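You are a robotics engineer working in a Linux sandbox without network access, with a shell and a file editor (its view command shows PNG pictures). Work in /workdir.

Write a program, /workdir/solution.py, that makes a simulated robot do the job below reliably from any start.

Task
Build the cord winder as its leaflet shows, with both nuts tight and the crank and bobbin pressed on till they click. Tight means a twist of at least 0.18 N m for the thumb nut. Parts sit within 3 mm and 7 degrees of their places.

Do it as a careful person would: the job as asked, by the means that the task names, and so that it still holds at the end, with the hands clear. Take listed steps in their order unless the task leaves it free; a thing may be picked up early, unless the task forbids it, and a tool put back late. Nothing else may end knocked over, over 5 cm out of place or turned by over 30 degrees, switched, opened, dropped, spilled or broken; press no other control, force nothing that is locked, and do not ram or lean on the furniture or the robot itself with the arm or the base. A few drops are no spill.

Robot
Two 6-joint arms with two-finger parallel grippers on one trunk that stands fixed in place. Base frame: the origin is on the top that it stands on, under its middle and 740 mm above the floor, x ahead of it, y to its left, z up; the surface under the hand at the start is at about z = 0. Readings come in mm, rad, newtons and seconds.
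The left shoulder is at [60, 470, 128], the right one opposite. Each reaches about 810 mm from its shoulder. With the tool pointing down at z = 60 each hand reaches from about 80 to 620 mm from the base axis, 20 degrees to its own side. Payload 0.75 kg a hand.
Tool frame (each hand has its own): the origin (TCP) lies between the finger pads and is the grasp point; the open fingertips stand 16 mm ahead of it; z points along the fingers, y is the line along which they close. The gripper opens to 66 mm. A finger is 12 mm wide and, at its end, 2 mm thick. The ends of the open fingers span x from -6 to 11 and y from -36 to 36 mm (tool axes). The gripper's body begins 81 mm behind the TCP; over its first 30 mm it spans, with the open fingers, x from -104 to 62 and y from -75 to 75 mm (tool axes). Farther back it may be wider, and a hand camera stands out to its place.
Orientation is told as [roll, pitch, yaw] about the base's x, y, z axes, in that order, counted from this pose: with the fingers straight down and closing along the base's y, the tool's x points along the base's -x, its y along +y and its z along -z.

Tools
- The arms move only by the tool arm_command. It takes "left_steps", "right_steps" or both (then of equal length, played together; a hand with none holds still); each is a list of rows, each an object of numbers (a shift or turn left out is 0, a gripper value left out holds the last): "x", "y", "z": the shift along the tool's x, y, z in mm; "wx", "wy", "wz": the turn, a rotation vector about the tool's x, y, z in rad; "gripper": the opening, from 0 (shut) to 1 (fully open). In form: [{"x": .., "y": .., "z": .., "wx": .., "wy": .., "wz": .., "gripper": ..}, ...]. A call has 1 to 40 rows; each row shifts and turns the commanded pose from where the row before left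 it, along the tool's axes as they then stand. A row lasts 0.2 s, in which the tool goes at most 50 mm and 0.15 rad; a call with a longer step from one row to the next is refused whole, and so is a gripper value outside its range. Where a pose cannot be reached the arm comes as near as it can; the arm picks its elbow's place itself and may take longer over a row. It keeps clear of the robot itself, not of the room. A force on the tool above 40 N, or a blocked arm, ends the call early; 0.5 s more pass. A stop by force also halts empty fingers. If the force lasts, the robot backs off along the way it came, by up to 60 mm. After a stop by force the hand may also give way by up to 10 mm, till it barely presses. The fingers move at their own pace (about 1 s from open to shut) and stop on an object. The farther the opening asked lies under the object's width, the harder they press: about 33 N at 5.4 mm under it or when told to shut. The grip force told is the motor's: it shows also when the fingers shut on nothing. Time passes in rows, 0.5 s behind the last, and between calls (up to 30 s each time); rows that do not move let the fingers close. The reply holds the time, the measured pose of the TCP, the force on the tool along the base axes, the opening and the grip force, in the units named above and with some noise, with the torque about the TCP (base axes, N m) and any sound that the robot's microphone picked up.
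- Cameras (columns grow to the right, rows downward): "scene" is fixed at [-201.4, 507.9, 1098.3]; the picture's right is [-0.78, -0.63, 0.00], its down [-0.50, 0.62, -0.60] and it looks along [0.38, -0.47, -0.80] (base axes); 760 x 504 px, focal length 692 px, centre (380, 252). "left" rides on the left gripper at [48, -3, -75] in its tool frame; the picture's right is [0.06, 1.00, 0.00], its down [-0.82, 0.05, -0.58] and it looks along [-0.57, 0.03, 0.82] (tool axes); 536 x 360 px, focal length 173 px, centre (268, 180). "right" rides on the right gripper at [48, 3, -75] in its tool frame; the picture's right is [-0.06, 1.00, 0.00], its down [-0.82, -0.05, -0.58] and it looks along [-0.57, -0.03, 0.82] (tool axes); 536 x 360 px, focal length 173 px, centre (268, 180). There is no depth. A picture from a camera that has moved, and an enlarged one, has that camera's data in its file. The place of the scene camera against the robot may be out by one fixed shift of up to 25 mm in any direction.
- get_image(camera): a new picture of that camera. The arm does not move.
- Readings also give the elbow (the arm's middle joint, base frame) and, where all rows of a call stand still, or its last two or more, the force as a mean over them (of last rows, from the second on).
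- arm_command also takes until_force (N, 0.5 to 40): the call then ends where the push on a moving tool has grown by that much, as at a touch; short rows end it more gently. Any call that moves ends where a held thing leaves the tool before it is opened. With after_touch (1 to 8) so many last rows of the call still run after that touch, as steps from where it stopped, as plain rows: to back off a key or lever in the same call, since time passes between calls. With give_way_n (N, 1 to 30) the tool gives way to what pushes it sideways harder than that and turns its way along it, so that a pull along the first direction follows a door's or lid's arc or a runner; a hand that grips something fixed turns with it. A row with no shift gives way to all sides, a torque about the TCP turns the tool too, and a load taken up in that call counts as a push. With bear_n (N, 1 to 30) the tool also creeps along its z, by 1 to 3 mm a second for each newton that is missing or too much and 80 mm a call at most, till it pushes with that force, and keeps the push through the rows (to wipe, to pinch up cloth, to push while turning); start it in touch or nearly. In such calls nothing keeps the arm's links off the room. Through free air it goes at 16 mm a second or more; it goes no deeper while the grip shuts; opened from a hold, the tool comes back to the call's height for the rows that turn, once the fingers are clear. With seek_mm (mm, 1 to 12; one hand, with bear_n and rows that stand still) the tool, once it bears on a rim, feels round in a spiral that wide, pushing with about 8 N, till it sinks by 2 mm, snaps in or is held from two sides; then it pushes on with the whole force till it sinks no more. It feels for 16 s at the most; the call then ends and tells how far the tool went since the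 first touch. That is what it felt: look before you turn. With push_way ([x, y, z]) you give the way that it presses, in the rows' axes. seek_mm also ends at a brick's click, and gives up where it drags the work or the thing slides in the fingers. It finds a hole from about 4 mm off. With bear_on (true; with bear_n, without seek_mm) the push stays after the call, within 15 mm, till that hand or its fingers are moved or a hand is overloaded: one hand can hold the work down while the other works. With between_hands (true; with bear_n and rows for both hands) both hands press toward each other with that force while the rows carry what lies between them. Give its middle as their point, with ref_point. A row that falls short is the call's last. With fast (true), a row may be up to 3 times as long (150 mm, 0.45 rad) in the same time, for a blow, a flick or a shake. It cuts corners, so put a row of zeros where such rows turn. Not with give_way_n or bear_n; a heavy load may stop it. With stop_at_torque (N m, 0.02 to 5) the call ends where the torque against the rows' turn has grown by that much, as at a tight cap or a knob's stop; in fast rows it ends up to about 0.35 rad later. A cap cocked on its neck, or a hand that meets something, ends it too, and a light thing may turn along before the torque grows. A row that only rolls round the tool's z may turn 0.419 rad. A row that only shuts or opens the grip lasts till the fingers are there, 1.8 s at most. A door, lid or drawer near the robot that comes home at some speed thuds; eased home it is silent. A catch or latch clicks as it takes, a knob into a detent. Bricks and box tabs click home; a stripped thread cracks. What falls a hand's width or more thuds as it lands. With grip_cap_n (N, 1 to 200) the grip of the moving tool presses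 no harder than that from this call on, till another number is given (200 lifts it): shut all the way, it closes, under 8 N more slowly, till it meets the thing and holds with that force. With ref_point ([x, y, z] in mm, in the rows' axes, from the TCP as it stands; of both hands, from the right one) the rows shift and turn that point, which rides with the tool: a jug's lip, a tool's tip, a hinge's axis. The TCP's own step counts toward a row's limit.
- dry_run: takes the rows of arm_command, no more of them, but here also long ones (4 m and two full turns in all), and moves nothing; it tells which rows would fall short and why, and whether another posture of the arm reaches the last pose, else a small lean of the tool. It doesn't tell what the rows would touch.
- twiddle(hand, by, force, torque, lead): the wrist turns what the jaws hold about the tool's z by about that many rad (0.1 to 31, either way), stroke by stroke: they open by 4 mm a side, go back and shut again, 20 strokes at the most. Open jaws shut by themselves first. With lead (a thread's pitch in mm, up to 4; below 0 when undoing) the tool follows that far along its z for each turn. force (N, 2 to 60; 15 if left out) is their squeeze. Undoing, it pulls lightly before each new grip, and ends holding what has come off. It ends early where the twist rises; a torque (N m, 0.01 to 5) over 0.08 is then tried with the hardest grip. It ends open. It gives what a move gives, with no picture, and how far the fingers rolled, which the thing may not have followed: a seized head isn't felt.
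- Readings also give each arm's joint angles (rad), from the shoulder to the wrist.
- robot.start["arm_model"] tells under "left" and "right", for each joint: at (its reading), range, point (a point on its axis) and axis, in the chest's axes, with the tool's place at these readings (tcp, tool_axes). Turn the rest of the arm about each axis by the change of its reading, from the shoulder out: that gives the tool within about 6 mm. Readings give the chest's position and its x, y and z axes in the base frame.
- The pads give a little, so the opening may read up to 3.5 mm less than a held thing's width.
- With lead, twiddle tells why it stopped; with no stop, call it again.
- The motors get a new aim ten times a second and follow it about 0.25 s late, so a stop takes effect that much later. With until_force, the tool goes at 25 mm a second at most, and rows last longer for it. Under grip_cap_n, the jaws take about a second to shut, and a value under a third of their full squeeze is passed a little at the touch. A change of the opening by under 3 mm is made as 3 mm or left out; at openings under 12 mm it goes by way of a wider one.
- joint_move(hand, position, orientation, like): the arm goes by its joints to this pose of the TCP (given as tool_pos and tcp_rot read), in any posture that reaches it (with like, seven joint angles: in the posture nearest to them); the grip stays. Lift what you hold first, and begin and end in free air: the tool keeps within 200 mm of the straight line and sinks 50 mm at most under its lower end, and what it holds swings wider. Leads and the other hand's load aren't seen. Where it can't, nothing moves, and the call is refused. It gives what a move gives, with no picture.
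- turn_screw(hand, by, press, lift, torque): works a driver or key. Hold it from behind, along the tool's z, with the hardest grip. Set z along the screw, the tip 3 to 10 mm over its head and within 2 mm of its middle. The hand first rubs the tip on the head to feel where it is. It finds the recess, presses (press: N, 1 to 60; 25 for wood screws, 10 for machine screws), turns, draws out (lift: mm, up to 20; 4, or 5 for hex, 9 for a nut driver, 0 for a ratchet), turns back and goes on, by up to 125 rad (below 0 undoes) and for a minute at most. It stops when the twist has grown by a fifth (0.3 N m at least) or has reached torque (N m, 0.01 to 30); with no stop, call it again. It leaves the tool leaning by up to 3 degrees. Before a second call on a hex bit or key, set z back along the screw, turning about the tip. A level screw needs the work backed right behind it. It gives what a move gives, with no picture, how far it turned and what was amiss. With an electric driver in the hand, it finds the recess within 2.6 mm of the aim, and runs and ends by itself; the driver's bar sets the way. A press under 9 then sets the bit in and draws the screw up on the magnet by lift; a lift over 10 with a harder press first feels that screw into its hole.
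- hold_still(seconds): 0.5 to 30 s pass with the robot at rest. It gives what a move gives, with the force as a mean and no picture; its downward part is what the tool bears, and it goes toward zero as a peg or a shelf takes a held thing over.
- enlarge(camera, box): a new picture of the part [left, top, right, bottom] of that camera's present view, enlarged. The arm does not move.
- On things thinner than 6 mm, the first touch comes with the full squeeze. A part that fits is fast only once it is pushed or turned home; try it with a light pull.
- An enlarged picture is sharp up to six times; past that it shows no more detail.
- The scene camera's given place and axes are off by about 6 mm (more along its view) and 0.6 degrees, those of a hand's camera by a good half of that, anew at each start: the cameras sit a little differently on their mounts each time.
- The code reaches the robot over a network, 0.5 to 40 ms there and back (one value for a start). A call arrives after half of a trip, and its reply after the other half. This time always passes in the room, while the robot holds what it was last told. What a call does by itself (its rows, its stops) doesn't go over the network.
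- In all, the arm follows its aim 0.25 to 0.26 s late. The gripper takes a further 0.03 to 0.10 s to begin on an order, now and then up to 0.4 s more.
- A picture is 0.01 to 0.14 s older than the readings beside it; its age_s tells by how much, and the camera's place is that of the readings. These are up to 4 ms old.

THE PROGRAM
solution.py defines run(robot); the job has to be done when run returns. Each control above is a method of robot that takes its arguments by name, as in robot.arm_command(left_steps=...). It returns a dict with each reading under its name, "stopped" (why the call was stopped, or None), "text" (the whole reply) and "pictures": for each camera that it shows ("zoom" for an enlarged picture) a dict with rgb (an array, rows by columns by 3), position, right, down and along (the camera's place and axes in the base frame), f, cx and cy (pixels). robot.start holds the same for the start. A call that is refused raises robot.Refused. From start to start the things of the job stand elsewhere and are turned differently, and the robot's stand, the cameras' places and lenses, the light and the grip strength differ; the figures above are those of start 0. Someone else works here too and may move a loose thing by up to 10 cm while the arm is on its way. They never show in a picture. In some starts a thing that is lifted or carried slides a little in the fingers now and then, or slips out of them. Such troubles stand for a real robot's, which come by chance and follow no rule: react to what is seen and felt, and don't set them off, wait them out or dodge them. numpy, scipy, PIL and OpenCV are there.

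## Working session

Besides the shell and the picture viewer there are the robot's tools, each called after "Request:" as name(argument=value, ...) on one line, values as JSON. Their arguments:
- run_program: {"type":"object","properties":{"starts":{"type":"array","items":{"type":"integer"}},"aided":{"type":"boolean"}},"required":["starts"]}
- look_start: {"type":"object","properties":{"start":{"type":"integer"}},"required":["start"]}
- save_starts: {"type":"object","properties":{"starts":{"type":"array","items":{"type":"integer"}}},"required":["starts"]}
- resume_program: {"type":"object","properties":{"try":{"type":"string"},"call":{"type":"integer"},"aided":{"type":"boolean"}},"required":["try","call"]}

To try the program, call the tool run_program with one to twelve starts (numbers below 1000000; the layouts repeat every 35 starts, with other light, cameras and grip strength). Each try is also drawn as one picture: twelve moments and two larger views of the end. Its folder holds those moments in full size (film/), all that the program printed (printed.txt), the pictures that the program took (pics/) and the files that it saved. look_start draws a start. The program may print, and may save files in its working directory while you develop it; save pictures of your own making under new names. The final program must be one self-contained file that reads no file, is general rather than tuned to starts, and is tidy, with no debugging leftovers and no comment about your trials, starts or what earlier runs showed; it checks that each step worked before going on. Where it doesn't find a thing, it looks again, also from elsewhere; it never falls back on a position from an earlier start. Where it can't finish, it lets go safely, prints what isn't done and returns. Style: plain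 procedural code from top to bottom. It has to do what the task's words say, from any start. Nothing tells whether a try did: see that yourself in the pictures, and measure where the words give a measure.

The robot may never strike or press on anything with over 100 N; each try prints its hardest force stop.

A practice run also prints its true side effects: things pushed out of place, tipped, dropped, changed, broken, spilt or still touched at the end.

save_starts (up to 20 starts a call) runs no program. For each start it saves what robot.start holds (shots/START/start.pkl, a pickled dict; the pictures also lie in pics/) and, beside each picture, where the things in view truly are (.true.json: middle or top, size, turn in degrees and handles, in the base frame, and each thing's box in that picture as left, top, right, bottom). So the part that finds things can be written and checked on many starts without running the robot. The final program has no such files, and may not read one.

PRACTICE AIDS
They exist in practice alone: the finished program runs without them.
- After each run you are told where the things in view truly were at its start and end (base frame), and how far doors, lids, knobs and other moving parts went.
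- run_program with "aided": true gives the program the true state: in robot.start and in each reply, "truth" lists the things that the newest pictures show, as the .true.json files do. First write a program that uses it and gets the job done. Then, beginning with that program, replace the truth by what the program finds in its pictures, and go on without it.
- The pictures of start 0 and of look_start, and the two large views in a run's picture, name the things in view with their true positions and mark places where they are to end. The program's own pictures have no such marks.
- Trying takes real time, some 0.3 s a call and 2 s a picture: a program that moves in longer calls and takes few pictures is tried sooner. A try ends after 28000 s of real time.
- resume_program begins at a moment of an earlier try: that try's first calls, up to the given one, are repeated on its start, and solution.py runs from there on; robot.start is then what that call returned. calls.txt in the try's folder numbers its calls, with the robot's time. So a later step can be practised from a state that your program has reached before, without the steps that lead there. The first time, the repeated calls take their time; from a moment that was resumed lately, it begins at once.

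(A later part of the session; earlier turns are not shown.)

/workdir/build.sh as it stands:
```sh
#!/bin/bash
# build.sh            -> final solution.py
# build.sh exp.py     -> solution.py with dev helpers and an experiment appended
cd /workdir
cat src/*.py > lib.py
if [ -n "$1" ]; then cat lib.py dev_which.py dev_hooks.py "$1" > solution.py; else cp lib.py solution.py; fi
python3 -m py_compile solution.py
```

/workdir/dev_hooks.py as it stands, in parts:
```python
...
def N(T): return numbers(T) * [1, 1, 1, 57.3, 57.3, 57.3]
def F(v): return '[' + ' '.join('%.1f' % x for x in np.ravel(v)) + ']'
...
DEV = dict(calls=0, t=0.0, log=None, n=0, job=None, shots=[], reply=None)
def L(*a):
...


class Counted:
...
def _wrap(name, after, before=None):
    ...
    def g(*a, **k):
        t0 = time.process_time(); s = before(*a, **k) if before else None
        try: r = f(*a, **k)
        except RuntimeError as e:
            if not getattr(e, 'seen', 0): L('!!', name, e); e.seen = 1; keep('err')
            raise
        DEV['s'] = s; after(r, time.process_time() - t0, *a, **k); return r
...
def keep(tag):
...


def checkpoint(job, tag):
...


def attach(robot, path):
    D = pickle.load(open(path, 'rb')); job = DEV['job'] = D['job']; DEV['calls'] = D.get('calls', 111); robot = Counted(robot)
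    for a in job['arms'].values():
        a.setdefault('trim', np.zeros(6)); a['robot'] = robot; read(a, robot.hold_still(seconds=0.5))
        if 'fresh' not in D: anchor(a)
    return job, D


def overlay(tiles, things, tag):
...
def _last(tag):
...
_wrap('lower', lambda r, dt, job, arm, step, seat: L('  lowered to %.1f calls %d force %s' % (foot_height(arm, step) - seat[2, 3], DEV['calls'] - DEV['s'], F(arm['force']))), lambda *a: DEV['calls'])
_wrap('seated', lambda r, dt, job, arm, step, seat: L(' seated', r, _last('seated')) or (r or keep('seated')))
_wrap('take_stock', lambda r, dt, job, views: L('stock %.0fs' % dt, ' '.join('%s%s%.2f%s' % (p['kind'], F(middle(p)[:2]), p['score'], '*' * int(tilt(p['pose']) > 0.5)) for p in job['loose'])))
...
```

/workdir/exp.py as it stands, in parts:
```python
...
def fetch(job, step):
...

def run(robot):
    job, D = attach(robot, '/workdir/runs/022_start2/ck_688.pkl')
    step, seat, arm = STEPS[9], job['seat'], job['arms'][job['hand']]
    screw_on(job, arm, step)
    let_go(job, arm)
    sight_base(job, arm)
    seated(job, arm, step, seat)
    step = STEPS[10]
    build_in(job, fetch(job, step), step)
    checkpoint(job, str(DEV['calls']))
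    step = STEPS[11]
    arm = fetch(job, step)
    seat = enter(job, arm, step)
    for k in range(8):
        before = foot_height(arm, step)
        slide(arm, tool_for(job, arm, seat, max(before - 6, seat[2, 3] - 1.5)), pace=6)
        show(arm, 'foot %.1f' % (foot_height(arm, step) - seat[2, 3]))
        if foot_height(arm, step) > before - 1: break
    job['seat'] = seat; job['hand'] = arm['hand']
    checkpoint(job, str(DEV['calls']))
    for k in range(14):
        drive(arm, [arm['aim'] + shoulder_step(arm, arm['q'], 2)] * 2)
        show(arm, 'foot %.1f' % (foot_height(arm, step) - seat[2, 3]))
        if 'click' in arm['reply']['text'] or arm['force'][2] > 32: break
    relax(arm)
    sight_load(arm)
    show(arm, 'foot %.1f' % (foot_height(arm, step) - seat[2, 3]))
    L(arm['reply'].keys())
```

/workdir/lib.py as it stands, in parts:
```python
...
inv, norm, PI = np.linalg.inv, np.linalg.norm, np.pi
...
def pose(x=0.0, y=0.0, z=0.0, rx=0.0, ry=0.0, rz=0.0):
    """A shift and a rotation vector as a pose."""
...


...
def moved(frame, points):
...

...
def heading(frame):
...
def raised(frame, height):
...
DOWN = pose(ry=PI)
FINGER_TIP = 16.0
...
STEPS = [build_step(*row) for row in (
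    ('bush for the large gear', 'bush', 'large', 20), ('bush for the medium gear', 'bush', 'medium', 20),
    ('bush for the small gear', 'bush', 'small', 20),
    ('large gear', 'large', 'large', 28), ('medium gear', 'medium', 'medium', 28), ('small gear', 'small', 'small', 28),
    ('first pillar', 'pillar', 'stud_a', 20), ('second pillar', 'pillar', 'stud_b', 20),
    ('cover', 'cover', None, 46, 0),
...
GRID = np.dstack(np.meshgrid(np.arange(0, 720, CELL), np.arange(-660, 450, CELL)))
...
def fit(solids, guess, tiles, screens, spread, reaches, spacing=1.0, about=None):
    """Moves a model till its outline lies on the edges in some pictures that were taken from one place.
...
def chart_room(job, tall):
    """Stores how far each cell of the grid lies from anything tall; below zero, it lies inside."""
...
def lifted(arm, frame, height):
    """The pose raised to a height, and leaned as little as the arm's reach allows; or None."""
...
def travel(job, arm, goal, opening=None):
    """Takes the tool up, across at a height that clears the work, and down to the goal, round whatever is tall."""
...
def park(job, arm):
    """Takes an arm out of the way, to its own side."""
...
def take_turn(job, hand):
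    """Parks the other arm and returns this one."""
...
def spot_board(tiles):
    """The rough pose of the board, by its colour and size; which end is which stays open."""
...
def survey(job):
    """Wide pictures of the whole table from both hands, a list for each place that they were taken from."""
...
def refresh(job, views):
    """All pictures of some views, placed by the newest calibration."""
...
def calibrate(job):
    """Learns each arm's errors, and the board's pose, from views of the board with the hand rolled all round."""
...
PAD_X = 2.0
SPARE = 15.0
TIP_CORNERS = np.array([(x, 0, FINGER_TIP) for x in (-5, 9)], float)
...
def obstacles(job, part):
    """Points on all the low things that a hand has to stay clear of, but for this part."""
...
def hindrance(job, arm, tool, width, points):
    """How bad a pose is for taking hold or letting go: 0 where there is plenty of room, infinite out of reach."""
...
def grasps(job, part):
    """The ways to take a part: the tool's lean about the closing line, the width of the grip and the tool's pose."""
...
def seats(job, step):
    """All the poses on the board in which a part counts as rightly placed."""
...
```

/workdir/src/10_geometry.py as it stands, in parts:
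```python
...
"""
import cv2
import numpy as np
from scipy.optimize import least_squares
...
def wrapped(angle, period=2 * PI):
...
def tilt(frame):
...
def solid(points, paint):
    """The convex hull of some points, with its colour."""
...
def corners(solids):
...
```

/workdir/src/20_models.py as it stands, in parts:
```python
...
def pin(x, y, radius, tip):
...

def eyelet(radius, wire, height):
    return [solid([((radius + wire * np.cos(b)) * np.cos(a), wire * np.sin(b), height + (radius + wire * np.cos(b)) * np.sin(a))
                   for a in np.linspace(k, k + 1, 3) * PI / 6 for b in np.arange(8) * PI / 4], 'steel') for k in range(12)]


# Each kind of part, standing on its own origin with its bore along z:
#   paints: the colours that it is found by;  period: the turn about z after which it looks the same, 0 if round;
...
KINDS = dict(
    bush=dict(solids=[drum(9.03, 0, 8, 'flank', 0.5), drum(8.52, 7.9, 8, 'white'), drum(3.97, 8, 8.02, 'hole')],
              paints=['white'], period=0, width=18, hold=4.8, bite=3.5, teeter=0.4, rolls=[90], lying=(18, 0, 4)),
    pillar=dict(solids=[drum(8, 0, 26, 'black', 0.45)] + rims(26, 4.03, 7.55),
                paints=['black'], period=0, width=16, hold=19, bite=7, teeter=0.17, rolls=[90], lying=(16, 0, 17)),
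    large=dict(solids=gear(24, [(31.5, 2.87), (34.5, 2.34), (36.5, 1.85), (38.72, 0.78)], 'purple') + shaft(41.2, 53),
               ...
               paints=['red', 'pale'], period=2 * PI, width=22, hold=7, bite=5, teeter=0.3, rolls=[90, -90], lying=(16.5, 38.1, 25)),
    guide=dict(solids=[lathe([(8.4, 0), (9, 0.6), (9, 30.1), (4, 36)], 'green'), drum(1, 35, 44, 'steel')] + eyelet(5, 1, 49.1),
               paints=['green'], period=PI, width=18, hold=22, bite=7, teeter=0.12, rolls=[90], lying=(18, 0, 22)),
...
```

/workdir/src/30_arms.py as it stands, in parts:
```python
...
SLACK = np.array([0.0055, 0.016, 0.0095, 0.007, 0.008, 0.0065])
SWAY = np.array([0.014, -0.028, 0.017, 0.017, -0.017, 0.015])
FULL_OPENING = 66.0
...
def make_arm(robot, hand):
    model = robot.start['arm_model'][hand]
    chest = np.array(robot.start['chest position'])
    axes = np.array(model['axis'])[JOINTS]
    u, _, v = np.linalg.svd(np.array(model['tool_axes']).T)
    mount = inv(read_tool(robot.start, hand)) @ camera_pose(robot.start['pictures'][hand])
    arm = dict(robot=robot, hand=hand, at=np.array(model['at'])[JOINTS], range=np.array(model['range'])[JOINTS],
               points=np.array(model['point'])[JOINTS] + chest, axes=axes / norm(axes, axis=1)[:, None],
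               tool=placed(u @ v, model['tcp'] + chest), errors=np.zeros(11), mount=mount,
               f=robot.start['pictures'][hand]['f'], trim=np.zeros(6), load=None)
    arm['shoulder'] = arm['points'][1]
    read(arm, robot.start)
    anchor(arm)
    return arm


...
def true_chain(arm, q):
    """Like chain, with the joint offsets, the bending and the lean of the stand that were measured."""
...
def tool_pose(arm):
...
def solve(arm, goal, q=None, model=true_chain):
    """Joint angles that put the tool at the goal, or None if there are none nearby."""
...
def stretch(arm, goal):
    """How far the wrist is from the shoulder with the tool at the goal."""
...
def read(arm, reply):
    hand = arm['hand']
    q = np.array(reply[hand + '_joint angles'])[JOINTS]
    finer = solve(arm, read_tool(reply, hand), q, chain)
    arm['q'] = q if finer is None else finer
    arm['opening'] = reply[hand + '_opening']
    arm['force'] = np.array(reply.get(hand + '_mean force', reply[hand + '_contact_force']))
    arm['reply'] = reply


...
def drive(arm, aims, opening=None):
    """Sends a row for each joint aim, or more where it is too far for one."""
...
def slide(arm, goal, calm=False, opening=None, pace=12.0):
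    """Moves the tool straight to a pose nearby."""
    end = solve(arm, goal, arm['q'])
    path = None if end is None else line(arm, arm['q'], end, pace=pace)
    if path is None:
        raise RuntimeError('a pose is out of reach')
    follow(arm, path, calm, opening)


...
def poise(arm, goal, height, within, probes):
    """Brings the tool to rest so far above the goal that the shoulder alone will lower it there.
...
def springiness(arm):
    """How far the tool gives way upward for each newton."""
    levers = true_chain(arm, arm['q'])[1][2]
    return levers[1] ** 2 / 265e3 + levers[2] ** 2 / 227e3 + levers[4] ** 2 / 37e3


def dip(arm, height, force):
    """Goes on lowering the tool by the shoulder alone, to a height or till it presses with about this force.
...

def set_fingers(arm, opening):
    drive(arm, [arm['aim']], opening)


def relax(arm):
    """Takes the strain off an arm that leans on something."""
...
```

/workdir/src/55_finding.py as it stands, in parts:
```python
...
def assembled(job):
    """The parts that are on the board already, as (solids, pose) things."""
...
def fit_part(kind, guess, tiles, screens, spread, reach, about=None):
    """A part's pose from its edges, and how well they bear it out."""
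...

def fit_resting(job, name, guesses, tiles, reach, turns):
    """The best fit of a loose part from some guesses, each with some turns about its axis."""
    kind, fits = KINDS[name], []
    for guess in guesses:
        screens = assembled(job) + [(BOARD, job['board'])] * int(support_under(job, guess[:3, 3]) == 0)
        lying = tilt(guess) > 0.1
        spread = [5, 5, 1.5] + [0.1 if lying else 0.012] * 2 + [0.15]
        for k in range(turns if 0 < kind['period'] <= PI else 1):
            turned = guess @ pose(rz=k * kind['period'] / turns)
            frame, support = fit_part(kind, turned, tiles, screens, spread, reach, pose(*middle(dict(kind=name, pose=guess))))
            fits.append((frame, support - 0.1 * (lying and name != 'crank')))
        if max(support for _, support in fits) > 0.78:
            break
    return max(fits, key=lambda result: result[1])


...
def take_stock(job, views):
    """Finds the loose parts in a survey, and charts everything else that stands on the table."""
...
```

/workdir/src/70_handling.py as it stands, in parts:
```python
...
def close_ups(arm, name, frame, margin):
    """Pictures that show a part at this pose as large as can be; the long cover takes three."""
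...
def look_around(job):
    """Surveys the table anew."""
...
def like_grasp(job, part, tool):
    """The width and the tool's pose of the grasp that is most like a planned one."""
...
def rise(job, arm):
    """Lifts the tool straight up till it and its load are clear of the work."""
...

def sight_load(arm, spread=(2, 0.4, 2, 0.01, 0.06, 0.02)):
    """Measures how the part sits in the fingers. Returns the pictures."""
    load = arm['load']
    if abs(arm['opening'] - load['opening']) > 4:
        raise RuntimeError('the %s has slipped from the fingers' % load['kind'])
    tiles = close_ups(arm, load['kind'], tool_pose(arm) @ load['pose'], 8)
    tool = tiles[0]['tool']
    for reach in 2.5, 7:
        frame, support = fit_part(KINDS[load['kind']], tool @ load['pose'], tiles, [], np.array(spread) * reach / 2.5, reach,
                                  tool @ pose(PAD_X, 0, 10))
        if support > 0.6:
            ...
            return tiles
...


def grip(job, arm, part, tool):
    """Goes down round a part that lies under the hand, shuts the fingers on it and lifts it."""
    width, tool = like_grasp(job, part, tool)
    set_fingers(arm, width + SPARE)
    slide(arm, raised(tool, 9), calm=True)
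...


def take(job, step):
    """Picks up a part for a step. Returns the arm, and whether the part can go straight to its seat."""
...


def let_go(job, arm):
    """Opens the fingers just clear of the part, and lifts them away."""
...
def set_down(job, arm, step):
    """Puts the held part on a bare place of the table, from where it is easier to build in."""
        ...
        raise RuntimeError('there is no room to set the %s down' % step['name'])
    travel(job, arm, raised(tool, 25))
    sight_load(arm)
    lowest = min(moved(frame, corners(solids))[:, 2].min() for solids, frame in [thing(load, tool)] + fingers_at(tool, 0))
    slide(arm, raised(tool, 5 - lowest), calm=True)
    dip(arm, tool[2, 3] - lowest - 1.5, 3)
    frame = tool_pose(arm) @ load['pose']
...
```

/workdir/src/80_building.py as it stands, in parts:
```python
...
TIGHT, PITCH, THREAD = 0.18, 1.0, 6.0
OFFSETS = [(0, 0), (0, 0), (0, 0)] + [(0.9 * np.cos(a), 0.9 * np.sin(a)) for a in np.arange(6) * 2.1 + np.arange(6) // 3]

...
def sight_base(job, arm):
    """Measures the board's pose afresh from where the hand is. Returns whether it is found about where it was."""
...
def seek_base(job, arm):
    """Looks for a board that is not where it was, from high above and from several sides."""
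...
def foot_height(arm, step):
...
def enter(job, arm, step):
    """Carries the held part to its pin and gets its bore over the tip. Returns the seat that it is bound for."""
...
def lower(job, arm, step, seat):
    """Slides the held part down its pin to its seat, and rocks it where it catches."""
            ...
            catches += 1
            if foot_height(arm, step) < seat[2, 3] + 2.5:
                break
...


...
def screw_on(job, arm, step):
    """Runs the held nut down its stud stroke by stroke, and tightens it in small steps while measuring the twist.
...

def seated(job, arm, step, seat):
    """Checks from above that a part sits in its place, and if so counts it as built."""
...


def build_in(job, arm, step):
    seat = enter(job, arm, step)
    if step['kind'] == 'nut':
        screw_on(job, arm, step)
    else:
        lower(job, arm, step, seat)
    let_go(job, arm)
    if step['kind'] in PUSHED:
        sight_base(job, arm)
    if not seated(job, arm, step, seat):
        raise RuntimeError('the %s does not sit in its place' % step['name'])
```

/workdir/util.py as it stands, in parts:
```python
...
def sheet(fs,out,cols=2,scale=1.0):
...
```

```bash
cd /workdir && python3 - <<'EOF'
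s=open('src/30_arms.py').read()
s=s.replace('''SWAY = np''','''STIFFNESS = np.array([265e3, 265e3, 227e3, 37e3, 37e3, 10e3])
SWAY = np''',1)
s=s.replace('''    levers = true_chain(arm, arm['q'])[1][2]
    return levers[1] ** 2 / 265e3 + levers[2] ** 2 / 227e3 + levers[4] ** 2 / 37e3
''','''    return (true_chain(arm, arm['q'])[1][2] ** 2 / STIFFNESS).sum()
''')
s=s.replace('''    arm['reply'] = reply
''','''    arm['clicked'] = arm['clicked'] or any(line.startswith('heard') and ('snap' in line or 'click' in line)
                                           for line in reply['text'].splitlines())
    arm['reply'] = reply
''')
s=s.replace("trim=np.zeros(6), load=None)","trim=np.zeros(6), load=None, clicked=False)")
s=s.replace('''def set_fingers''','''def bear_down(arm, most):
    """Presses straight down, harder by steps, till something clicks or the force is reached; then eases off."""
    rest, step = arm['aim'], -3 * true_chain(arm, arm['q'])[1][2] / STIFFNESS
    for _ in range(int(most / 3) + 5):
        if arm['clicked'] or arm['force'][2] > most or norm(arm['force']) > most + 3:
            break
        drive(arm, [arm['aim'] + step] * 3)
    drive(arm, np.linspace(arm['aim'], rest, 4)[1:])


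def set_fingers''')
open('src/30_arms.py','w').write(s)

s=open('src/80_building.py').read()
s=s.replace('''def seated(job''','''def press_on(job, arm, step, seat):
    """Presses the part that rests on its shaft home with the fingertips."""
    top, opening = PRESSED[step['kind']]
    held = arm['load']['pose']
    let_go(job, arm)
    for _ in range(3):
        if arm['clicked']:
            return
        goal = job['board'] @ seat @ inv(held)
        goal = pose(*moved(job['board'] @ seat, (0, 0, top + 2)), rz=heading(goal) + PI) @ DOWN @ pose(x=-PAD_X, z=-FINGER_TIP)
        slide(arm, raised(goal, 12), opening=opening)
        poise(arm, goal, 5, 1.2, TIP_CORNERS)
        dip(arm, goal[2, 3] - 3, 4)
        bear_down(arm, 32)
        rise(job, arm)
        set_fingers(arm, FULL_OPENING)
        sight_base(job, arm)
    if not arm['clicked']:
        raise RuntimeError('the %s does not click' % step['name'])


def seated(job''')
s=s.replace("OFFSETS =","# For the parts that are pressed on: the height of the top, and the opening of the fingers that press it.\nPRESSED = dict(bobbin=(30, 23), crank=(13.6, 0))\nOFFSETS =",1)
old=s[s.index("def build_in"):]
new='''def build_in(job, arm, step):
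    arm['clicked'] = False
    seat = enter(job, arm, step)
    if step['kind'] == 'nut':
        screw_on(job, arm, step)
    else:
        lower(job, arm, step, seat)
    if step['kind'] in PRESSED:
        press_on(job, arm, step, seat)
    else:
        let_go(job, arm)
    if step['kind'] == 'nut':
        sight_base(job, arm)
    if not seated(job, arm, step, seat):
        raise RuntimeError('the %s does not sit in its place' % step['name'])
'''
s=s.replace(old,new)
s=s.replace("if foot_height(arm, step) < seat[2, 3] + 2.5:","if foot_height(arm, step) < seat[2, 3] + 2.5 + 2 * (step['kind'] in PRESSED):")
open('src/80_building.py','w').write(s)

s=open('src/70_handling.py').read()
s=s.replace('''    slide(arm, raised(tool, 5 - lowest), calm=True)
    dip(arm, tool[2, 3] - lowest - 1.5, 3)''','''    slide(arm, raised(tool, 8 - lowest))
    poise(arm, raised(tool, -lowest), 5, 3, TIP_CORNERS)
    dip(arm, tool[2, 3] - lowest - 1.5, 3)''')
open('src/70_handling.py','w').write(s)

s=open('dev_hooks.py').read()
s=s.replace("a.setdefault('trim', np.zeros(6));","a.setdefault('clicked', False);")
s+='''
def _drive(r, dt, arm, *a): DEV.setdefault('dr', []).append('%s%s' % (F(arm['force']), '%.1f' % tool_pose(arm)[2, 3]))
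_wrap('drive', _drive)
_wrap('bear_down', lambda r, dt, arm, *a: L('  pressed', arm['clicked'], 'moved', F(tool_pose(arm)[:3, 3] - DEV['s']), ' '.join(DEV['dr'][-5:])), lambda arm, *a: DEV.update(dr=[]) or tool_pose(arm)[:3, 3])
'''
open('dev_hooks.py','w').write(s)

s=open('exp.py').read()
s=s[:s.index('def run')]+'''def run(robot):
    job, D = attach(robot, '/workdir/runs/028_start2/ck_1038.pkl')
    step, seat, arm = STEPS[11], job['seat'], job['arms'][job['hand']]
    press_on(job, arm, step, seat)
    seated(job, arm, step, seat)
    checkpoint(job, str(DEV['calls']))
    while len(job['built']) < 15:
        step = STEPS[len(job['built'])]
        build_in(job, fetch(job, step), step)
        checkpoint(job, str(DEV['calls']))
    for arm in job['arms'].values(): park(job, arm)
'''
open('exp.py','w').write(s)
EOF
./build.sh exp.py
```

```text
(no output)
```

Request:
resume_program(try="runs/028_start2", call=1038)

```text
start 2: the program ran to its end; ended at 1689 s after 218 calls; force stops 0; side effects: none; picture: runs/029_start2/film.png
truly, at the start (base frame, mm): winder base middle [284.0, -79.0, 33.0], turned 86.0 degrees; white bush middle [64.0, -330.0, 4.0], turned -68.0 degrees; white bush middle [69.0, -129.0, 4.0], turned 162.0 degrees; white bush middle [394.0, -274.0, 4.0], turned -113.0 degrees; large gear middle [255.0, 254.0, 27.0], turned -5.0 degrees; medium gear middle [323.0, 117.0, 9.0], turned -89.0 degrees; small gear middle [448.0, 153.0, 28.0], turned 24.0 degrees; black pillar middle [90.0, -292.0, 13.0], turned -150.0 degrees; black pillar middle [329.0, -438.0, 13.0], turned -58.0 degrees; gear cover middle [409.0, -79.0, 15.0], turned -87.0 degrees; cord spool middle [255.0, -264.0, 25.0], turned 95.0 degrees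; cord guide middle [264.0, 166.0, 28.0], turned -69.0 degrees; thumb nut middle [178.0, -108.0, 7.0], turned -108.0 degrees; thumb nut middle [156.0, -334.0, 7.0], turned -126.0 degrees; crank middle [203.0, 134.0, 10.0], turned -20.0 degrees; empty bobbin middle [372.0, -364.0, 15.0], turned 176.0 degrees
truly, at the end (base frame, mm): winder base middle [281.0, -81.0, 33.0], turned 87.0 degrees; large gear middle [277.0, -144.0, 55.0], turned -138.0 degrees; medium gear middle [280.0, -86.0, 37.0], turned 35.0 degrees; small gear middle [283.0, -50.0, 56.0], turned -94.0 degrees; black pillar middle [285.0, -9.0, 33.0], turned 28.0 degrees; black pillar middle [274.0, -199.0, 33.0], turned 25.0 degrees; gear cover middle [279.0, -105.0, 49.0], turned 87.0 degrees; cord spool middle [253.0, 31.0, 45.0], turned -177.0 degrees; cord guide middle [325.0, 26.0, 48.0], turned 56.0 degrees; thumb nut middle [274.0, -199.0, 58.0], turned 19.0 degrees; thumb nut middle [285.0, -9.0, 58.0], turned -76.0 degrees; crank middle [278.0, -126.0, 88.0], turned 87.0 degrees; empty bobbin middle [283.0, -50.0, 70.0], turned -88.0 degrees; pink peg bar middle [286.0, 374.0, 13.0], turned -92.0 degrees; pink peg bar middle [236.0, 378.0, 13.0], turned -87.0 degrees; yellow peg bar middle [336.0, 378.0, 13.0], turned 91.0 degrees
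```

```bash
cd /workdir && cat runs/029_start2/log.txt | cut -c1-300; tail -3 runs/029_start2/printed.txt
```

```text
1045/1370   poise miss 0.39 calls 1
1048/1372   dip left 3.3 calls 3 force [-3.9 -8.4 7.5] off [0.7 -0.4 
1052/1377    >> arm_command heard: snap
1053/1378   pressed True moved [-0.4 0.0 -1.1] [-0.4 -2.0 12.0]102.1 [-0.4 -0.7 16.5]102.0 [-1.5 -3.1 18.1]101.9 [-0.1 -1.2 20.0]101.1 [-1.1 -2.4 9.8]101.2
1060/1382   base True 0.83/0.74 d [-0.2 -0.5 0.0]
1062/1384  seated True sup 0.71 d [-0.0 0.2 1.7 -0.1 0.3 0.5]
1062/1384 checkpoint 1062
1062/1384 choose crank [207.2 134.2 9.3] score 1.57 right lean 26 relay 4s
1065/1396  find ('[-1.5 0.9 -0.3]', 'sup 0.79 score 1.75')
1071/1408   poise miss 0.77 calls 2
1073/1410   dip left -0.1 calls 2 force [-2.5 -5.0 6.3] off [-0.5 1.2
1074/1411   shut to 15.3 force 31.2
1078/1416   load sup 0.71 d [1.5 1.3 0.5 0.5 0.2 -1.7] held [-22.6 37.0 19.8] open 15.3
1082/1429   load sup 0.73 d [-0.2 0.1 0.1 0.1 -0.1 0.2] held [-22.4 37.1 19.9] open 15.3
1084/1434   poise miss 0.93 calls 1
1087/1436   dip left 0.6 calls 3 force [-3.0 -0.1 5.5] off [0.6 -0.6
1091/1442 checkpoint 1091
1091/1442 choose crank [362.6 -462.4 17.9] score 1.50 right lean -0 direct 0s
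1094/1450  find ('[3.0 -1.3 -0.9]', 'sup 0.81 score 1.73')
1099/1460   poise miss 0.22 calls 1
1101/1462   dip left -0.5 calls 2 force [-3.1 0.3 0.3] off [0.7 -0.4 
1102/1462   shut to 20.8 force 31.0
1106/1468   load sup 0.79 d [-0.2 -0.3 0.3 -0.1 0.1 0.5] held [0.9 -0.1 17.2] open 20.8
1113/1479   base True 0.83/0.50 d [-0.0 0.2 -0.0]
1115/1480   load sup 0.74 d [-0.0 -0.0 0.1 0.0 0.3 0.3] held [0.9 -0.1 17.1] open 20.8
1117/1482   pin sup 0.56 d [-0.4 -0.1 0.0 0.0 -0.0 0.0]
1121/1486   load sup 0.76 d [0.0 -0.1 -0.0 0.1 0.0 0.1] held [1.0 -0.1 17.1] open 20.8
1122/1489   poise miss 0.13 calls 1
1126/1493   dip left -1.1 calls 4 force [-2.6 -3.9 0.8] off [0.4 0.1
1128/1494   load sup 0.79 d [-0.0 0.1 -0.1 0.2 -0.1 -0.1] held [0.9 -0.1 17.2] open 20.8
1128/1494   entered crank right off [0.3 0.1] tilt 0.7
1130/1497   lowered to 1.4 calls 2 force [-2.5 -3.7 4.5]
1135/1504   poise miss 0.90 calls 1
1138/1507   dip left 3.6 calls 3 force [-0.4 -2.5 12.0] off [-1.5 -0.5
1142/1512    >> arm_command heard: snap
1143/1513   pressed True moved [0.2 -0.2 -1.2] [-2.0 -4.5 12.8]101.2 [0.5 -0.2 17.8]101.3 [-2.6 -4.1 19.7]101.2 [-3.8 -6.8 21.4]100.1 [-3.0 -5.1 9.4]100.2
1150/1517   base True 0.84/0.63 d [0.2 0.2 -0.0]
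1152/1519  seated True sup 0.80 d [0.2 0.5 0.7 0.2 0.2 0.0]
1152/1519 checkpoint 1152
1152/1519 choose cord guide [268.3 166.7 27.2] score 1.47 left lean -0 direct 1s
1156/1532  find ('[0.0 0.1 0.4]', 'sup 0.69 score 1.47')
1163/1547   poise miss 1.53 calls 3
1165/1549   dip left 0.2 calls 2 force [-2.3 1.5 2.3] off [-0.6 0.2
1166/1550   shut to 16.8 force 31.4
1170/1556   load sup 0.60 d [-0.1 -0.0 -0.3 -0.1 0.2 -0.7] held [2.7 0.1 31.5] open 16.8
1177/1568   base True 0.84/0.74 d [0.3 -0.5 -0.1]
1179/1570   load sup 0.60 d [0.1 0.1 0.5 -0.2 0.6 -0.0] held [2.8 0.1 31.1] open 16.8
1181/1571   pin sup 0.55 d [0.2 -0.1 -0.0 0.0 -0.0 0.0]
1185/1576   load sup 0.62 d [0.2 0.0 0.5 -0.1 0.4 0.2] held [3.0 0.1 30.5] open 16.8
1190/1590   poise miss 0.82 calls 5
1193/1593   dip left -1.0 calls 3 force [-4.7 8.8 -1.2] off [0.2 -0.4
1195/1594   load sup 0.62 d [0.1 0.0 0.2 -0.1 0.3 -0.0] held [3.0 0.1 30.3] open 16.8
1195/1594   entered guide left off [0.2 -0.3] tilt 0.6
1197/1597   lowered to 0.6 calls 2 force [-0.2 1.1 0.6]
1203/1604  seated True sup 0.69 d [0.3 -0.7 -0.1 0.0 -0.3 -1.4]
1203/1604 checkpoint 1203
1203/1604 choose cord spool [259.1 -264.2 24.4] score 1.51 right lean 11 direct 0s
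1207/1617  find ('[0.7 -0.1 0.7]', 'sup 0.77 score 1.71')
1213/1628   poise miss 0.99 calls 2
1216/1631   dip left -0.8 calls 3 force [-1.8 -3.0 0.2] off [-0.6 -0.6
1217/1633   shut to 40.5 force 30.4
1221/1638   load sup 0.80 d [-0.1 0.1 0.2 0.1 -0.0 -0.3] held [11.9 0.0 53.7] open 40.5
1227/1646   base True 0.83/0.57 d [-0.2 0.3 0.1]
1229/1647   load sup 0.79 d [0.0 0.0 -0.1 0.0 -0.0 -0.0] held [11.9 -0.0 53.9] open 40.5
1231/1648   pin sup 0.60 d [-0.0 -0.2 -0.0 -0.0 0.0 -0.0]
1235/1653   load sup 0.78 d [0.0 -0.1 0.0 -0.1 -0.0 0.0] held [12.0 -0.0 53.8] open 40.5
1240/1667   poise miss 0.66 calls 5
1243/1670   dip left -1.0 calls 3 force [-0.1 -2.6 1.6] off [0.8 0.3 
1245/1671   load sup 0.76 d [-0.0 0.4 -0.0 0.4 0.0 -0.0] held [11.6 0.0 53.9] open 40.5
1245/1671   entered spool right off [0.5 0.4] tilt 0.2
1249/1677   lowered to 0.2 calls 4 force [-1.0 -3.1 -1.8]
1255/1683  seated True sup 0.69 d [-0.1 0.5 -0.1 0.2 0.1 -0.7]
1255/1683 checkpoint 1255
```

View /workdir/runs/029_start2/film.png

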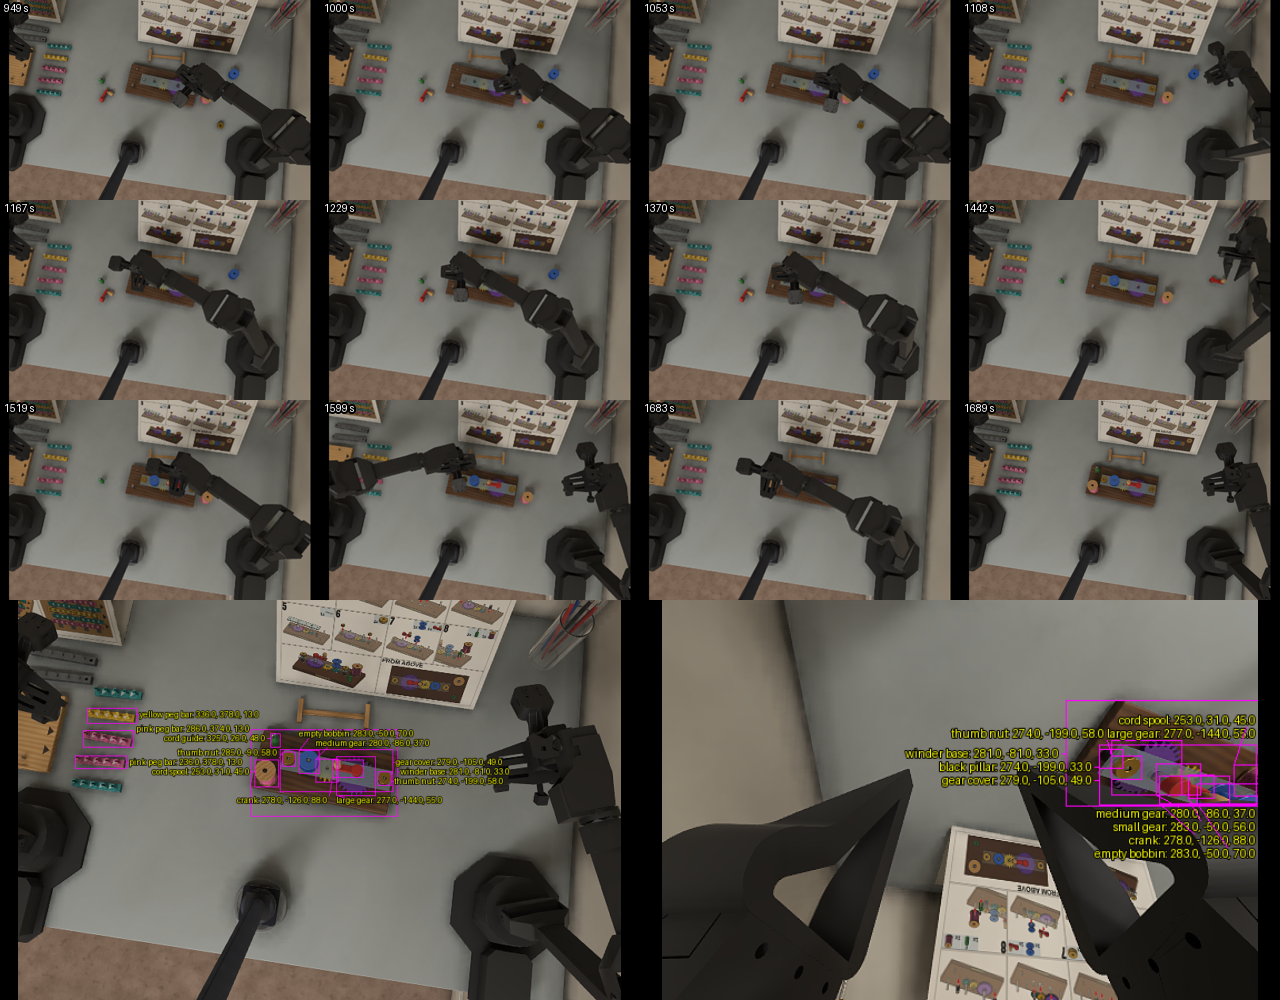

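```bash
cd /workdir
ls runs/029_start2 pics | head -70 | tr '\n' ' '
```

```text
pics: a.jpg a.png b.png c.png j.png  runs/029_start2: calls.txt ck_1062.pkl ck_1091.pkl ck_1152.pkl ck_1203.pkl ck_1255.pkl film film.png log.txt pics printed.txt solution.py v1060_board.jpg v1062_seated.jpg v1078_load.jpg v1082_load.jpg v1106_load.jpg v1113_board.jpg v1115_load.jpg v1117_pin.jpg v1121_load.jpg v1128_load.jpg v1150_board.jpg v1152_seated.jpg v1170_load.jpg v1177_board.jpg v1179_load.jpg v1181_pin.jpg v1185_load.jpg v1195_load.jpg v1203_seated.jpg v1221_load.jpg v1227_board.jpg v1229_load.jpg v1231_pin.jpg v1235_load.jpg v1245_load.jpg v1255_seated.jpg 
```

```bash
cd /workdir && cat > sheet.sh <<'EOF'
#!/bin/bash
# sheet.sh cols files... -> pics/a.jpg
python3 - "$@" <<'PY'
import sys
from PIL import Image
c=int(sys.argv[1]); ims=[Image.open(n).convert('RGB') for n in sys.argv[2:]]
w=1200//c; ims=[m.resize((w,m.height*w//m.width)) for m in ims]; h=max(m.height for m in ims)
W=Image.new('RGB',(w*c,h*((len(ims)+c-1)//c)))
for i,m in enumerate(ims): W.paste(m,(w*(i%c),h*(i//c)))
W.save('/workdir/pics/a.jpg',quality=85)
PY
EOF
chmod +x sheet.sh; ls runs/029_start2/pics | sed -n '1,200p' | tr '\n' ' ' | cut -c1-1500; ./sheet.sh 2 runs/029_start2/v1170_load.jpg runs/029_start2/v1203_seated.jpg
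```

```text
1128_zoom.json 1128_zoom.png 1129_zoom.json 1129_zoom.png 1130_zoom.json 1130_zoom.png 1131_zoom.json 1131_zoom.png 1133_zoom.json 1133_zoom.png 1136_zoom.json 1136_zoom.png 1140_zoom.json 1140_zoom.png 1149_zoom.json 1149_zoom.png 1153_zoom.json 1153_zoom.png 1166_zoom.json 1166_zoom.png 1170_zoom.json 1170_zoom.png 1178_zoom.json 1178_zoom.png 1182_zoom.json 1182_zoom.png 1183_zoom.json 1183_zoom.png 1184_zoom.json 1184_zoom.png 1185_zoom.json 1185_zoom.png 1187_zoom.json 1187_zoom.png 1189_zoom.json 1189_zoom.png 1193_zoom.json 1193_zoom.png 1200_zoom.json 1200_zoom.png 1219_zoom.json 1219_zoom.png 1220_zoom.json 1220_zoom.png 1221_zoom.json 1221_zoom.png 1222_zoom.json 1222_zoom.png 1225_zoom.json 1225_zoom.png 1229_zoom.json 1229_zoom.png 1233_zoom.json 1233_zoom.png 1243_zoom.json 1243_zoom.png 1247_zoom.json 1247_zoom.png 1248_zoom.json 1248_zoom.png 1249_zoom.json 1249_zoom.png 1250_zoom.json 1250_zoom.png 1252_zoom.json 1252_zoom.png 1254_zoom.json 1254_zoom.png 1258_zoom.json 1258_zoom.png 1268_zoom.json 1268_zoom.png 1277_zoom.json 1277_zoom.png 1281_zoom.json 1281_zoom.png 1285_zoom.json 1285_zoom.png 1295_zoom.json 1295_zoom.png 1298_zoom.json 1298_zoom.png 1299_zoom.json 1299_zoom.png 1300_zoom.json 1300_zoom.png 1301_zoom.json 1301_zoom.png 1303_zoom.json 1303_zoom.png 1305_zoom.json 1305_zoom.png 1309_zoom.json 1309_zoom.png 1319_zoom.json 1319_zoom.png 1330_zoom.json 1330_zoom.png 
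```

View /workdir/pics/a.jpg

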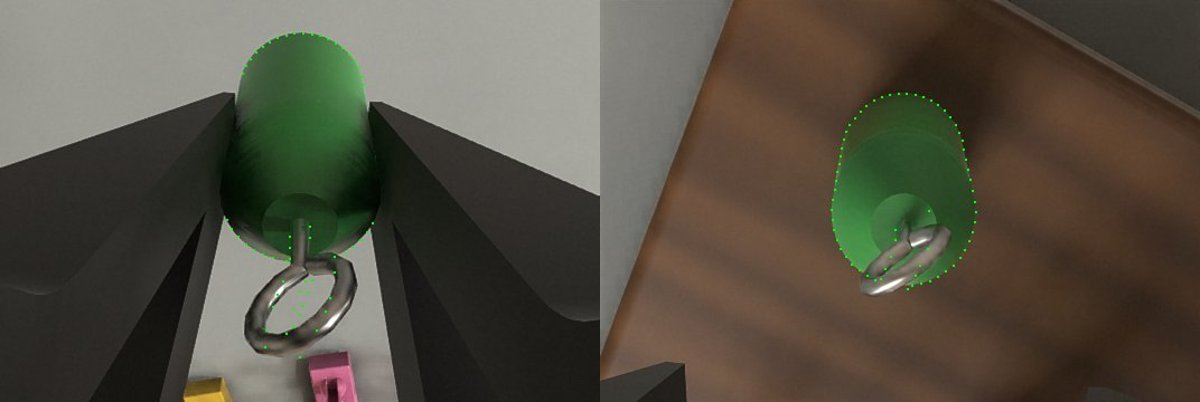

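```bash
cd /workdir && python3 - <<'EOF'
def sub(path, old, new, count=1):
    s=open(path).read(); assert old in s, (path, old); open(path,'w').write(s.replace(old,new,count))
def between(path, a, b, new):
    s=open(path).read(); i=s.index(a); j=s.index(b,i) if b else len(s); open(path,'w').write(s[:i]+new+s[j:])
open('ed.py','w').write('''def sub(path, old, new, count=1):
    path='/workdir/'+path; s=open(path).read(); assert old in s, (path, old); open(path,'w').write(s.replace(old,new,count))
def between(path, a, b, new):
    path='/workdir/'+path; s=open(path).read(); i=s.index(a); j=s.index(b,i) if b else len(s); open(path,'w').write(s[:i]+new+s[j:])
''')

sub('src/30_arms.py','''    end = solve(arm, goal, arm['q'])
    path = None if''','''    end = None if goal is None else solve(arm, goal, arm['q'])
    path = None if''')

between('src/20_models.py','def eyelet(','# Each kind','''EYE = [solid([((5 + np.cos(b)) * np.cos(a), np.sin(b), 49.1 + (5 + np.cos(b)) * np.sin(a))
              for a in np.linspace(k, k + 1, 3) * PI / 6 for b in np.arange(8) * PI / 4], 'steel') for k in range(12)]

''')
sub('src/20_models.py',"+ eyelet(5, 1, 49.1),","+ EYE,")

sub('src/55_finding.py','''def fit_resting(''','''def fit_eye(frame, tiles):
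    """The cord guide's pose, turned about its axis to where the edges bear out its eye best."""
    fits = [fit(EYE, frame @ pose(rz=yaw), tiles, [], (0.3, 0.3, 0.3, 0.008, 0.008, 0.1), (1.2, 0.6, 0.4), 0.3)
            for yaw in np.arange(-7, 8) * PI / 15]
    best = max(fits, key=lambda result: result[1].sum() / (len(result[1]) + 60))[0]
    return frame @ pose(rz=heading(inv(frame) @ best))


def fit_resting(''')

between('src/70_handling.py','def sight_load(','def take(','''def holding(arm):
    return arm['load'] is not None and abs(arm['opening'] - arm['load']['opening']) < 4


def sight_load(arm, spread=(2, 0.4, 2, 0.01, 0.06, 0.02)):
    """Measures how the part sits in the fingers."""
    load = arm['load']
    if not holding(arm):
        raise RuntimeError('the %s has slipped from the fingers' % load['kind'])
    tiles = close_ups(arm, load['kind'], tool_pose(arm) @ load['pose'], 8)
    tool = tiles[0]['tool']
    for reach in 2.5, 7:
        frame, support = fit_part(KINDS[load['kind']], tool @ load['pose'], tiles, [], np.array(spread) * reach / 2.5, reach,
                                  tool @ pose(PAD_X, 0, 10))
        if support > 0.55:
            load['pose'] = inv(tool) @ (fit_eye(frame, tiles) if load['kind'] == 'guide' else frame)
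            return
    raise RuntimeError('the %s does not sit in the fingers as it should' % load['kind'])


def grip(job, arm, part, tool):
    """Goes down round a part that lies under the hand, and shuts the fingers on it."""
    width, tool = like_grasp(job, part, tool)
    set_fingers(arm, width + SPARE)
    slide(arm, raised(tool, 9), calm=True)
    frame, support = fit_resting(job, part['kind'], [part['pose']], close_ups(arm, part['kind'], part['pose'], 8), 3, 1)
    if support < 0.5:
        raise RuntimeError('the %s is not between the fingers' % part['kind'])
    part['pose'] = frame
    _, tool = like_grasp(job, part, tool)
    poise(arm, tool, 5, 1.2, TIP_CORNERS)
    dip(arm, tool[2, 3], 3)
    held = inv(tool_pose(arm)) @ part['pose']
    set_fingers(arm, 0)
    if not width - 6 < arm['opening'] < width + 3:
        raise RuntimeError('the fingers have missed the %s' % part['kind'])
    job['loose'] = [other for other in job['loose'] if other is not part]
    arm['load'] = dict(part, pose=pose(y=(inv(tool) @ part['pose'] - held)[1, 3]) @ held, opening=arm['opening'], lay=part)


''')
sub('src/70_handling.py','''            grip(job, arm, part, tool)
''','''            grip(job, arm, part, tool)
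            rise(job, arm)
            sight_load(arm, (2, 0.6, 2, 0.02, 0.06, 0.05))
''')
sub('src/70_handling.py','''    travel(job, arm, raised(tool, 25))
    sight_load(arm)
''','''    travel(job, arm, raised(tool, 25))
    with suppress(RuntimeError):
        sight_load(arm)
''')
sub('src/10_geometry.py','import cv2\n','from contextlib import suppress\n\nimport cv2\n')

between('src/80_building.py','def seated(',None,'''def sight_on_pin(job, arm, step, seat, heights):
    """The pose on the board of a part that is seen on its pin, sought at some heights over its seat; or None."""
    kind, fits = KINDS[step['kind']], []
    tiles = close_ups(arm, step['kind'], job['board'] @ raised(seat, np.mean(heights)), 8 + max(heights))
    for height in heights:
        frame, support = fit_part(kind, job['board'] @ raised(seat, height), tiles, assembled(job), (1, 1, 2, 0.03, 0.03, 0.1), 3)
        aside = (moved(inv(job['board']) @ frame, step['bores']) - moved(seat, step['bores']))[:, :2]
        if support > 0.48 and norm(aside, axis=1).max() < 2.5 and tilt(frame) < 0.1:
            fits.append((support, frame))
    if not fits:
        return None
    frame = max(fits, key=lambda result: result[0])[1]
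    return inv(job['board']) @ (fit_eye(frame, tiles) if step['kind'] == 'guide' else frame)


def finish(job, arm, step, seat):
    """Brings a part that is held on its pin home, lets go, and checks from above that it sits in its place."""
    arm['load']['on_pin'] = True
    if step['kind'] == 'nut':
        screw_on(job, arm, step)
    else:
        lower(job, arm, step, seat)
    if step['kind'] in PRESSED:
        press_on(job, arm, step, seat)
    else:
        let_go(job, arm)
    if step['kind'] == 'nut':
        sight_base(job, arm)
    frame = sight_on_pin(job, arm, step, seat, [0])
    if (frame is None or frame[2, 3] > seat[2, 3] + 2.8
            or step['keyed'] and abs(wrapped(heading(frame) - heading(seat), KINDS[step['kind']]['period'])) > 0.1):
        raise RuntimeError('the %s does not sit in its place' % step['name'])
    job['built'].append(dict(kind=step['kind'], pose=pose(*seat[:3, 3], rz=heading(frame))))
    job['top'] = max(job['top'], moved(seat, corners(KINDS[step['kind']]['solids']))[:, 2].max())
''')

open('src/90_main.py','w').write('''

# ---------------------------------------------------------------- the job

def bring(job, step):
    """Fetches a step's part and gets it onto its pin. Returns the arm that holds it, and its seat."""
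    for _ in range(5):
        arm, direct = take(job, step)
        if direct:
            return arm, enter(job, arm, step)
        set_down(job, arm, step)
    raise RuntimeError('the %s cannot be taken the right way up' % step['name'])


def free_hands(job, step):
    """Lifts both hands clear. What they carry is set down, and what is on its pin stays there."""
    for arm in job['arms'].values():
        read(arm, arm['robot'].hold_still(seconds=0.5))
        if holding(arm) and not arm['load'].get('on_pin'):
            relax(arm)
            rise(job, arm)
            set_down(job, arm, step)
        else:
            let_go(job, arm)


def regain(job, step):
    """After a mishap, takes hold of the part again where it was left on its pin, or else seeks and brings it anew."""
    free_hands(job, step)
    place = job['board'] @ raised(step['seat'], 60) @ DOWN
    arm = take_turn(job, min(job['arms'], key=lambda hand: stretch(job['arms'][hand], place)))
    seek_base(job, arm)
    part, points = dict(kind=step['kind'], pose=job['board'] @ seats(job, step)[0]), obstacles(job, None)
    _, _, tool = min(grasps(job, part), key=lambda grasp: 20 * abs(grasp[0]) + hindrance(job, arm, grasp[2], grasp[1], points))
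    clear = max(job['top'], step['entry'] + corners(KINDS[step['kind']]['solids'])[:, 2].max())
    travel(job, arm, lifted(arm, tool, clear + 22), FULL_OPENING)
    sight_base(job, arm)
    frame = sight_on_pin(job, arm, step, seats(job, step)[0], np.arange(0, step['last'] - step['seat'][2, 3] - 2, 4))
    if frame is None:
        look_around(job)
        return bring(job, step)
    grip(job, arm, dict(part, pose=job['board'] @ frame), tool)
    return arm, min(seats(job, step), key=lambda seat: abs(wrapped(heading(seat) - heading(frame))))


def get_ready(job):
    """Finds the board, learns the arms' errors from it, and finds the parts."""
    views = survey(job)
    board = spot_board(refresh(job, views))
    if board is None:
        raise RuntimeError('the base is not to be seen')
    job['board'] = board
    calibrate(job)
    take_stock(job, views)


def run(robot):
    job = dict(arms={hand: make_arm(robot, hand) for hand in ('left', 'right')}, top=66.0, built=[])
    chart_room(job, np.zeros(GRID.shape[:2], bool))
    mishaps = 0
    while len(job['built']) < len(STEPS) and mishaps < 6:
        step = STEPS[len(job['built'])]
        try:
            if 'loose' not in job:
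                get_ready(job)
            finish(job, *(regain if mishaps else bring)(job, step), step)
        except Exception as trouble:
            print('%s: %s' % (step['name'], trouble))
            mishaps += 1
        else:
            mishaps = 0
            for arm in job['arms'].values():
                arm['clicked'] = False
    with suppress(Exception):
        free_hands(job, step)
    for arm in job['arms'].values():
        with suppress(Exception):
            park(job, arm)
    left = [step['name'] for step in STEPS[len(job['built']):]]
    print('Not done: ' + ', '.join(left) if left else 'The cord winder is built.')
''')
sub('src/80_building.py','def finish(job, arm, step, seat):','def finish(job, arm, seat, step):')

s=open('dev_hooks.py').read()
i=s.index("_wrap('seated'"); j=s.index("\n",i)
s=s[:i]+'''_wrap('sight_on_pin', lambda r, dt, job, arm, step, seat, h: L(' on_pin', None if r is None else F(N(inv(seat) @ r)), _last('seated')) or (r is None and keep('seated')))'''+s[j:]
s=s.replace('''        except RuntimeError as e:
            if not getattr(e, 'seen', 0): L('!!', name, e); e.seen = 1; keep('err')''','''        except Exception as e:
            if not getattr(e, 'seen', 0):
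                import traceback
                L('!!', name, e if isinstance(e, RuntimeError) else traceback.format_exc()); e.seen = 1; keep('err')''')
s+='''_wrap('fit_eye', lambda r, dt, frame, tiles: L('   eye %.1f %.1fs' % (57.3 * heading(inv(frame) @ r), dt)) or overlay(tiles, [(EYE, r)], 'eye'))
for _n in 'take', 'grip', 'press_on', 'travel', 'bring', 'survey': _wrap(_n, lambda *a: None)
_wrap('regain', lambda *a: None, lambda job, step: checkpoint(job, str(DEV['calls'])))
_wrap('set_down', lambda r, dt, job, arm, step: L(' set down', F(job['loose'][-1]['pose'][:3, 3])))
_wrap('finish', lambda r, dt, job, arm, seat, step: L('DONE', step['name'], 'cpu %.0f' % time.process_time()) or checkpoint(job, str(DEV['calls'])))
_wrap('get_ready', lambda r, dt, job: L('ready', F(N(job['board']))) or checkpoint(job, str(DEV['calls'])), lambda job: DEV.update(job=job))
_wrap('fit_errors', lambda r, dt, arms, s, b: DEV.update(cal=r[1]))
_wrap('calibrate', lambda r, dt, job: L('cal', F(DEV['cal']), 'mounts', [round(a['mount_support'], 2) for a in job['arms'].values()]))
main_run = run


def go_on(robot, path, mishap=0):
    """Runs the main loop from a checkpoint."""
    job, D = attach(robot, path)
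    import inspect
    src = inspect.getsource(main_run).split('\\n')
    body = '\\n'.join(['def rest(job):', '    mishaps = %d' % mishap] + src[4:])
    exec(body, globals()); rest(job)
'''
open('dev_hooks.py','w').write(s)
open('full.py','w').write('''

def run(robot):
    main_run(Counted(robot))
''')
EOF
./build.sh full.py && (setsid nohup bash -c 'for i in $(seq 1 40); do sleep 60; (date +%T; free -m | sed -n 2p; ps -eo rss,pcpu,cmd | grep robot_link | grep -v grep | awk "{printf \"%d/%s \", \$1/1024, \$2}"; echo) >> /workdir/mon.txt; done' >/dev/null 2>&1 &)
```

```text
(no output)
```

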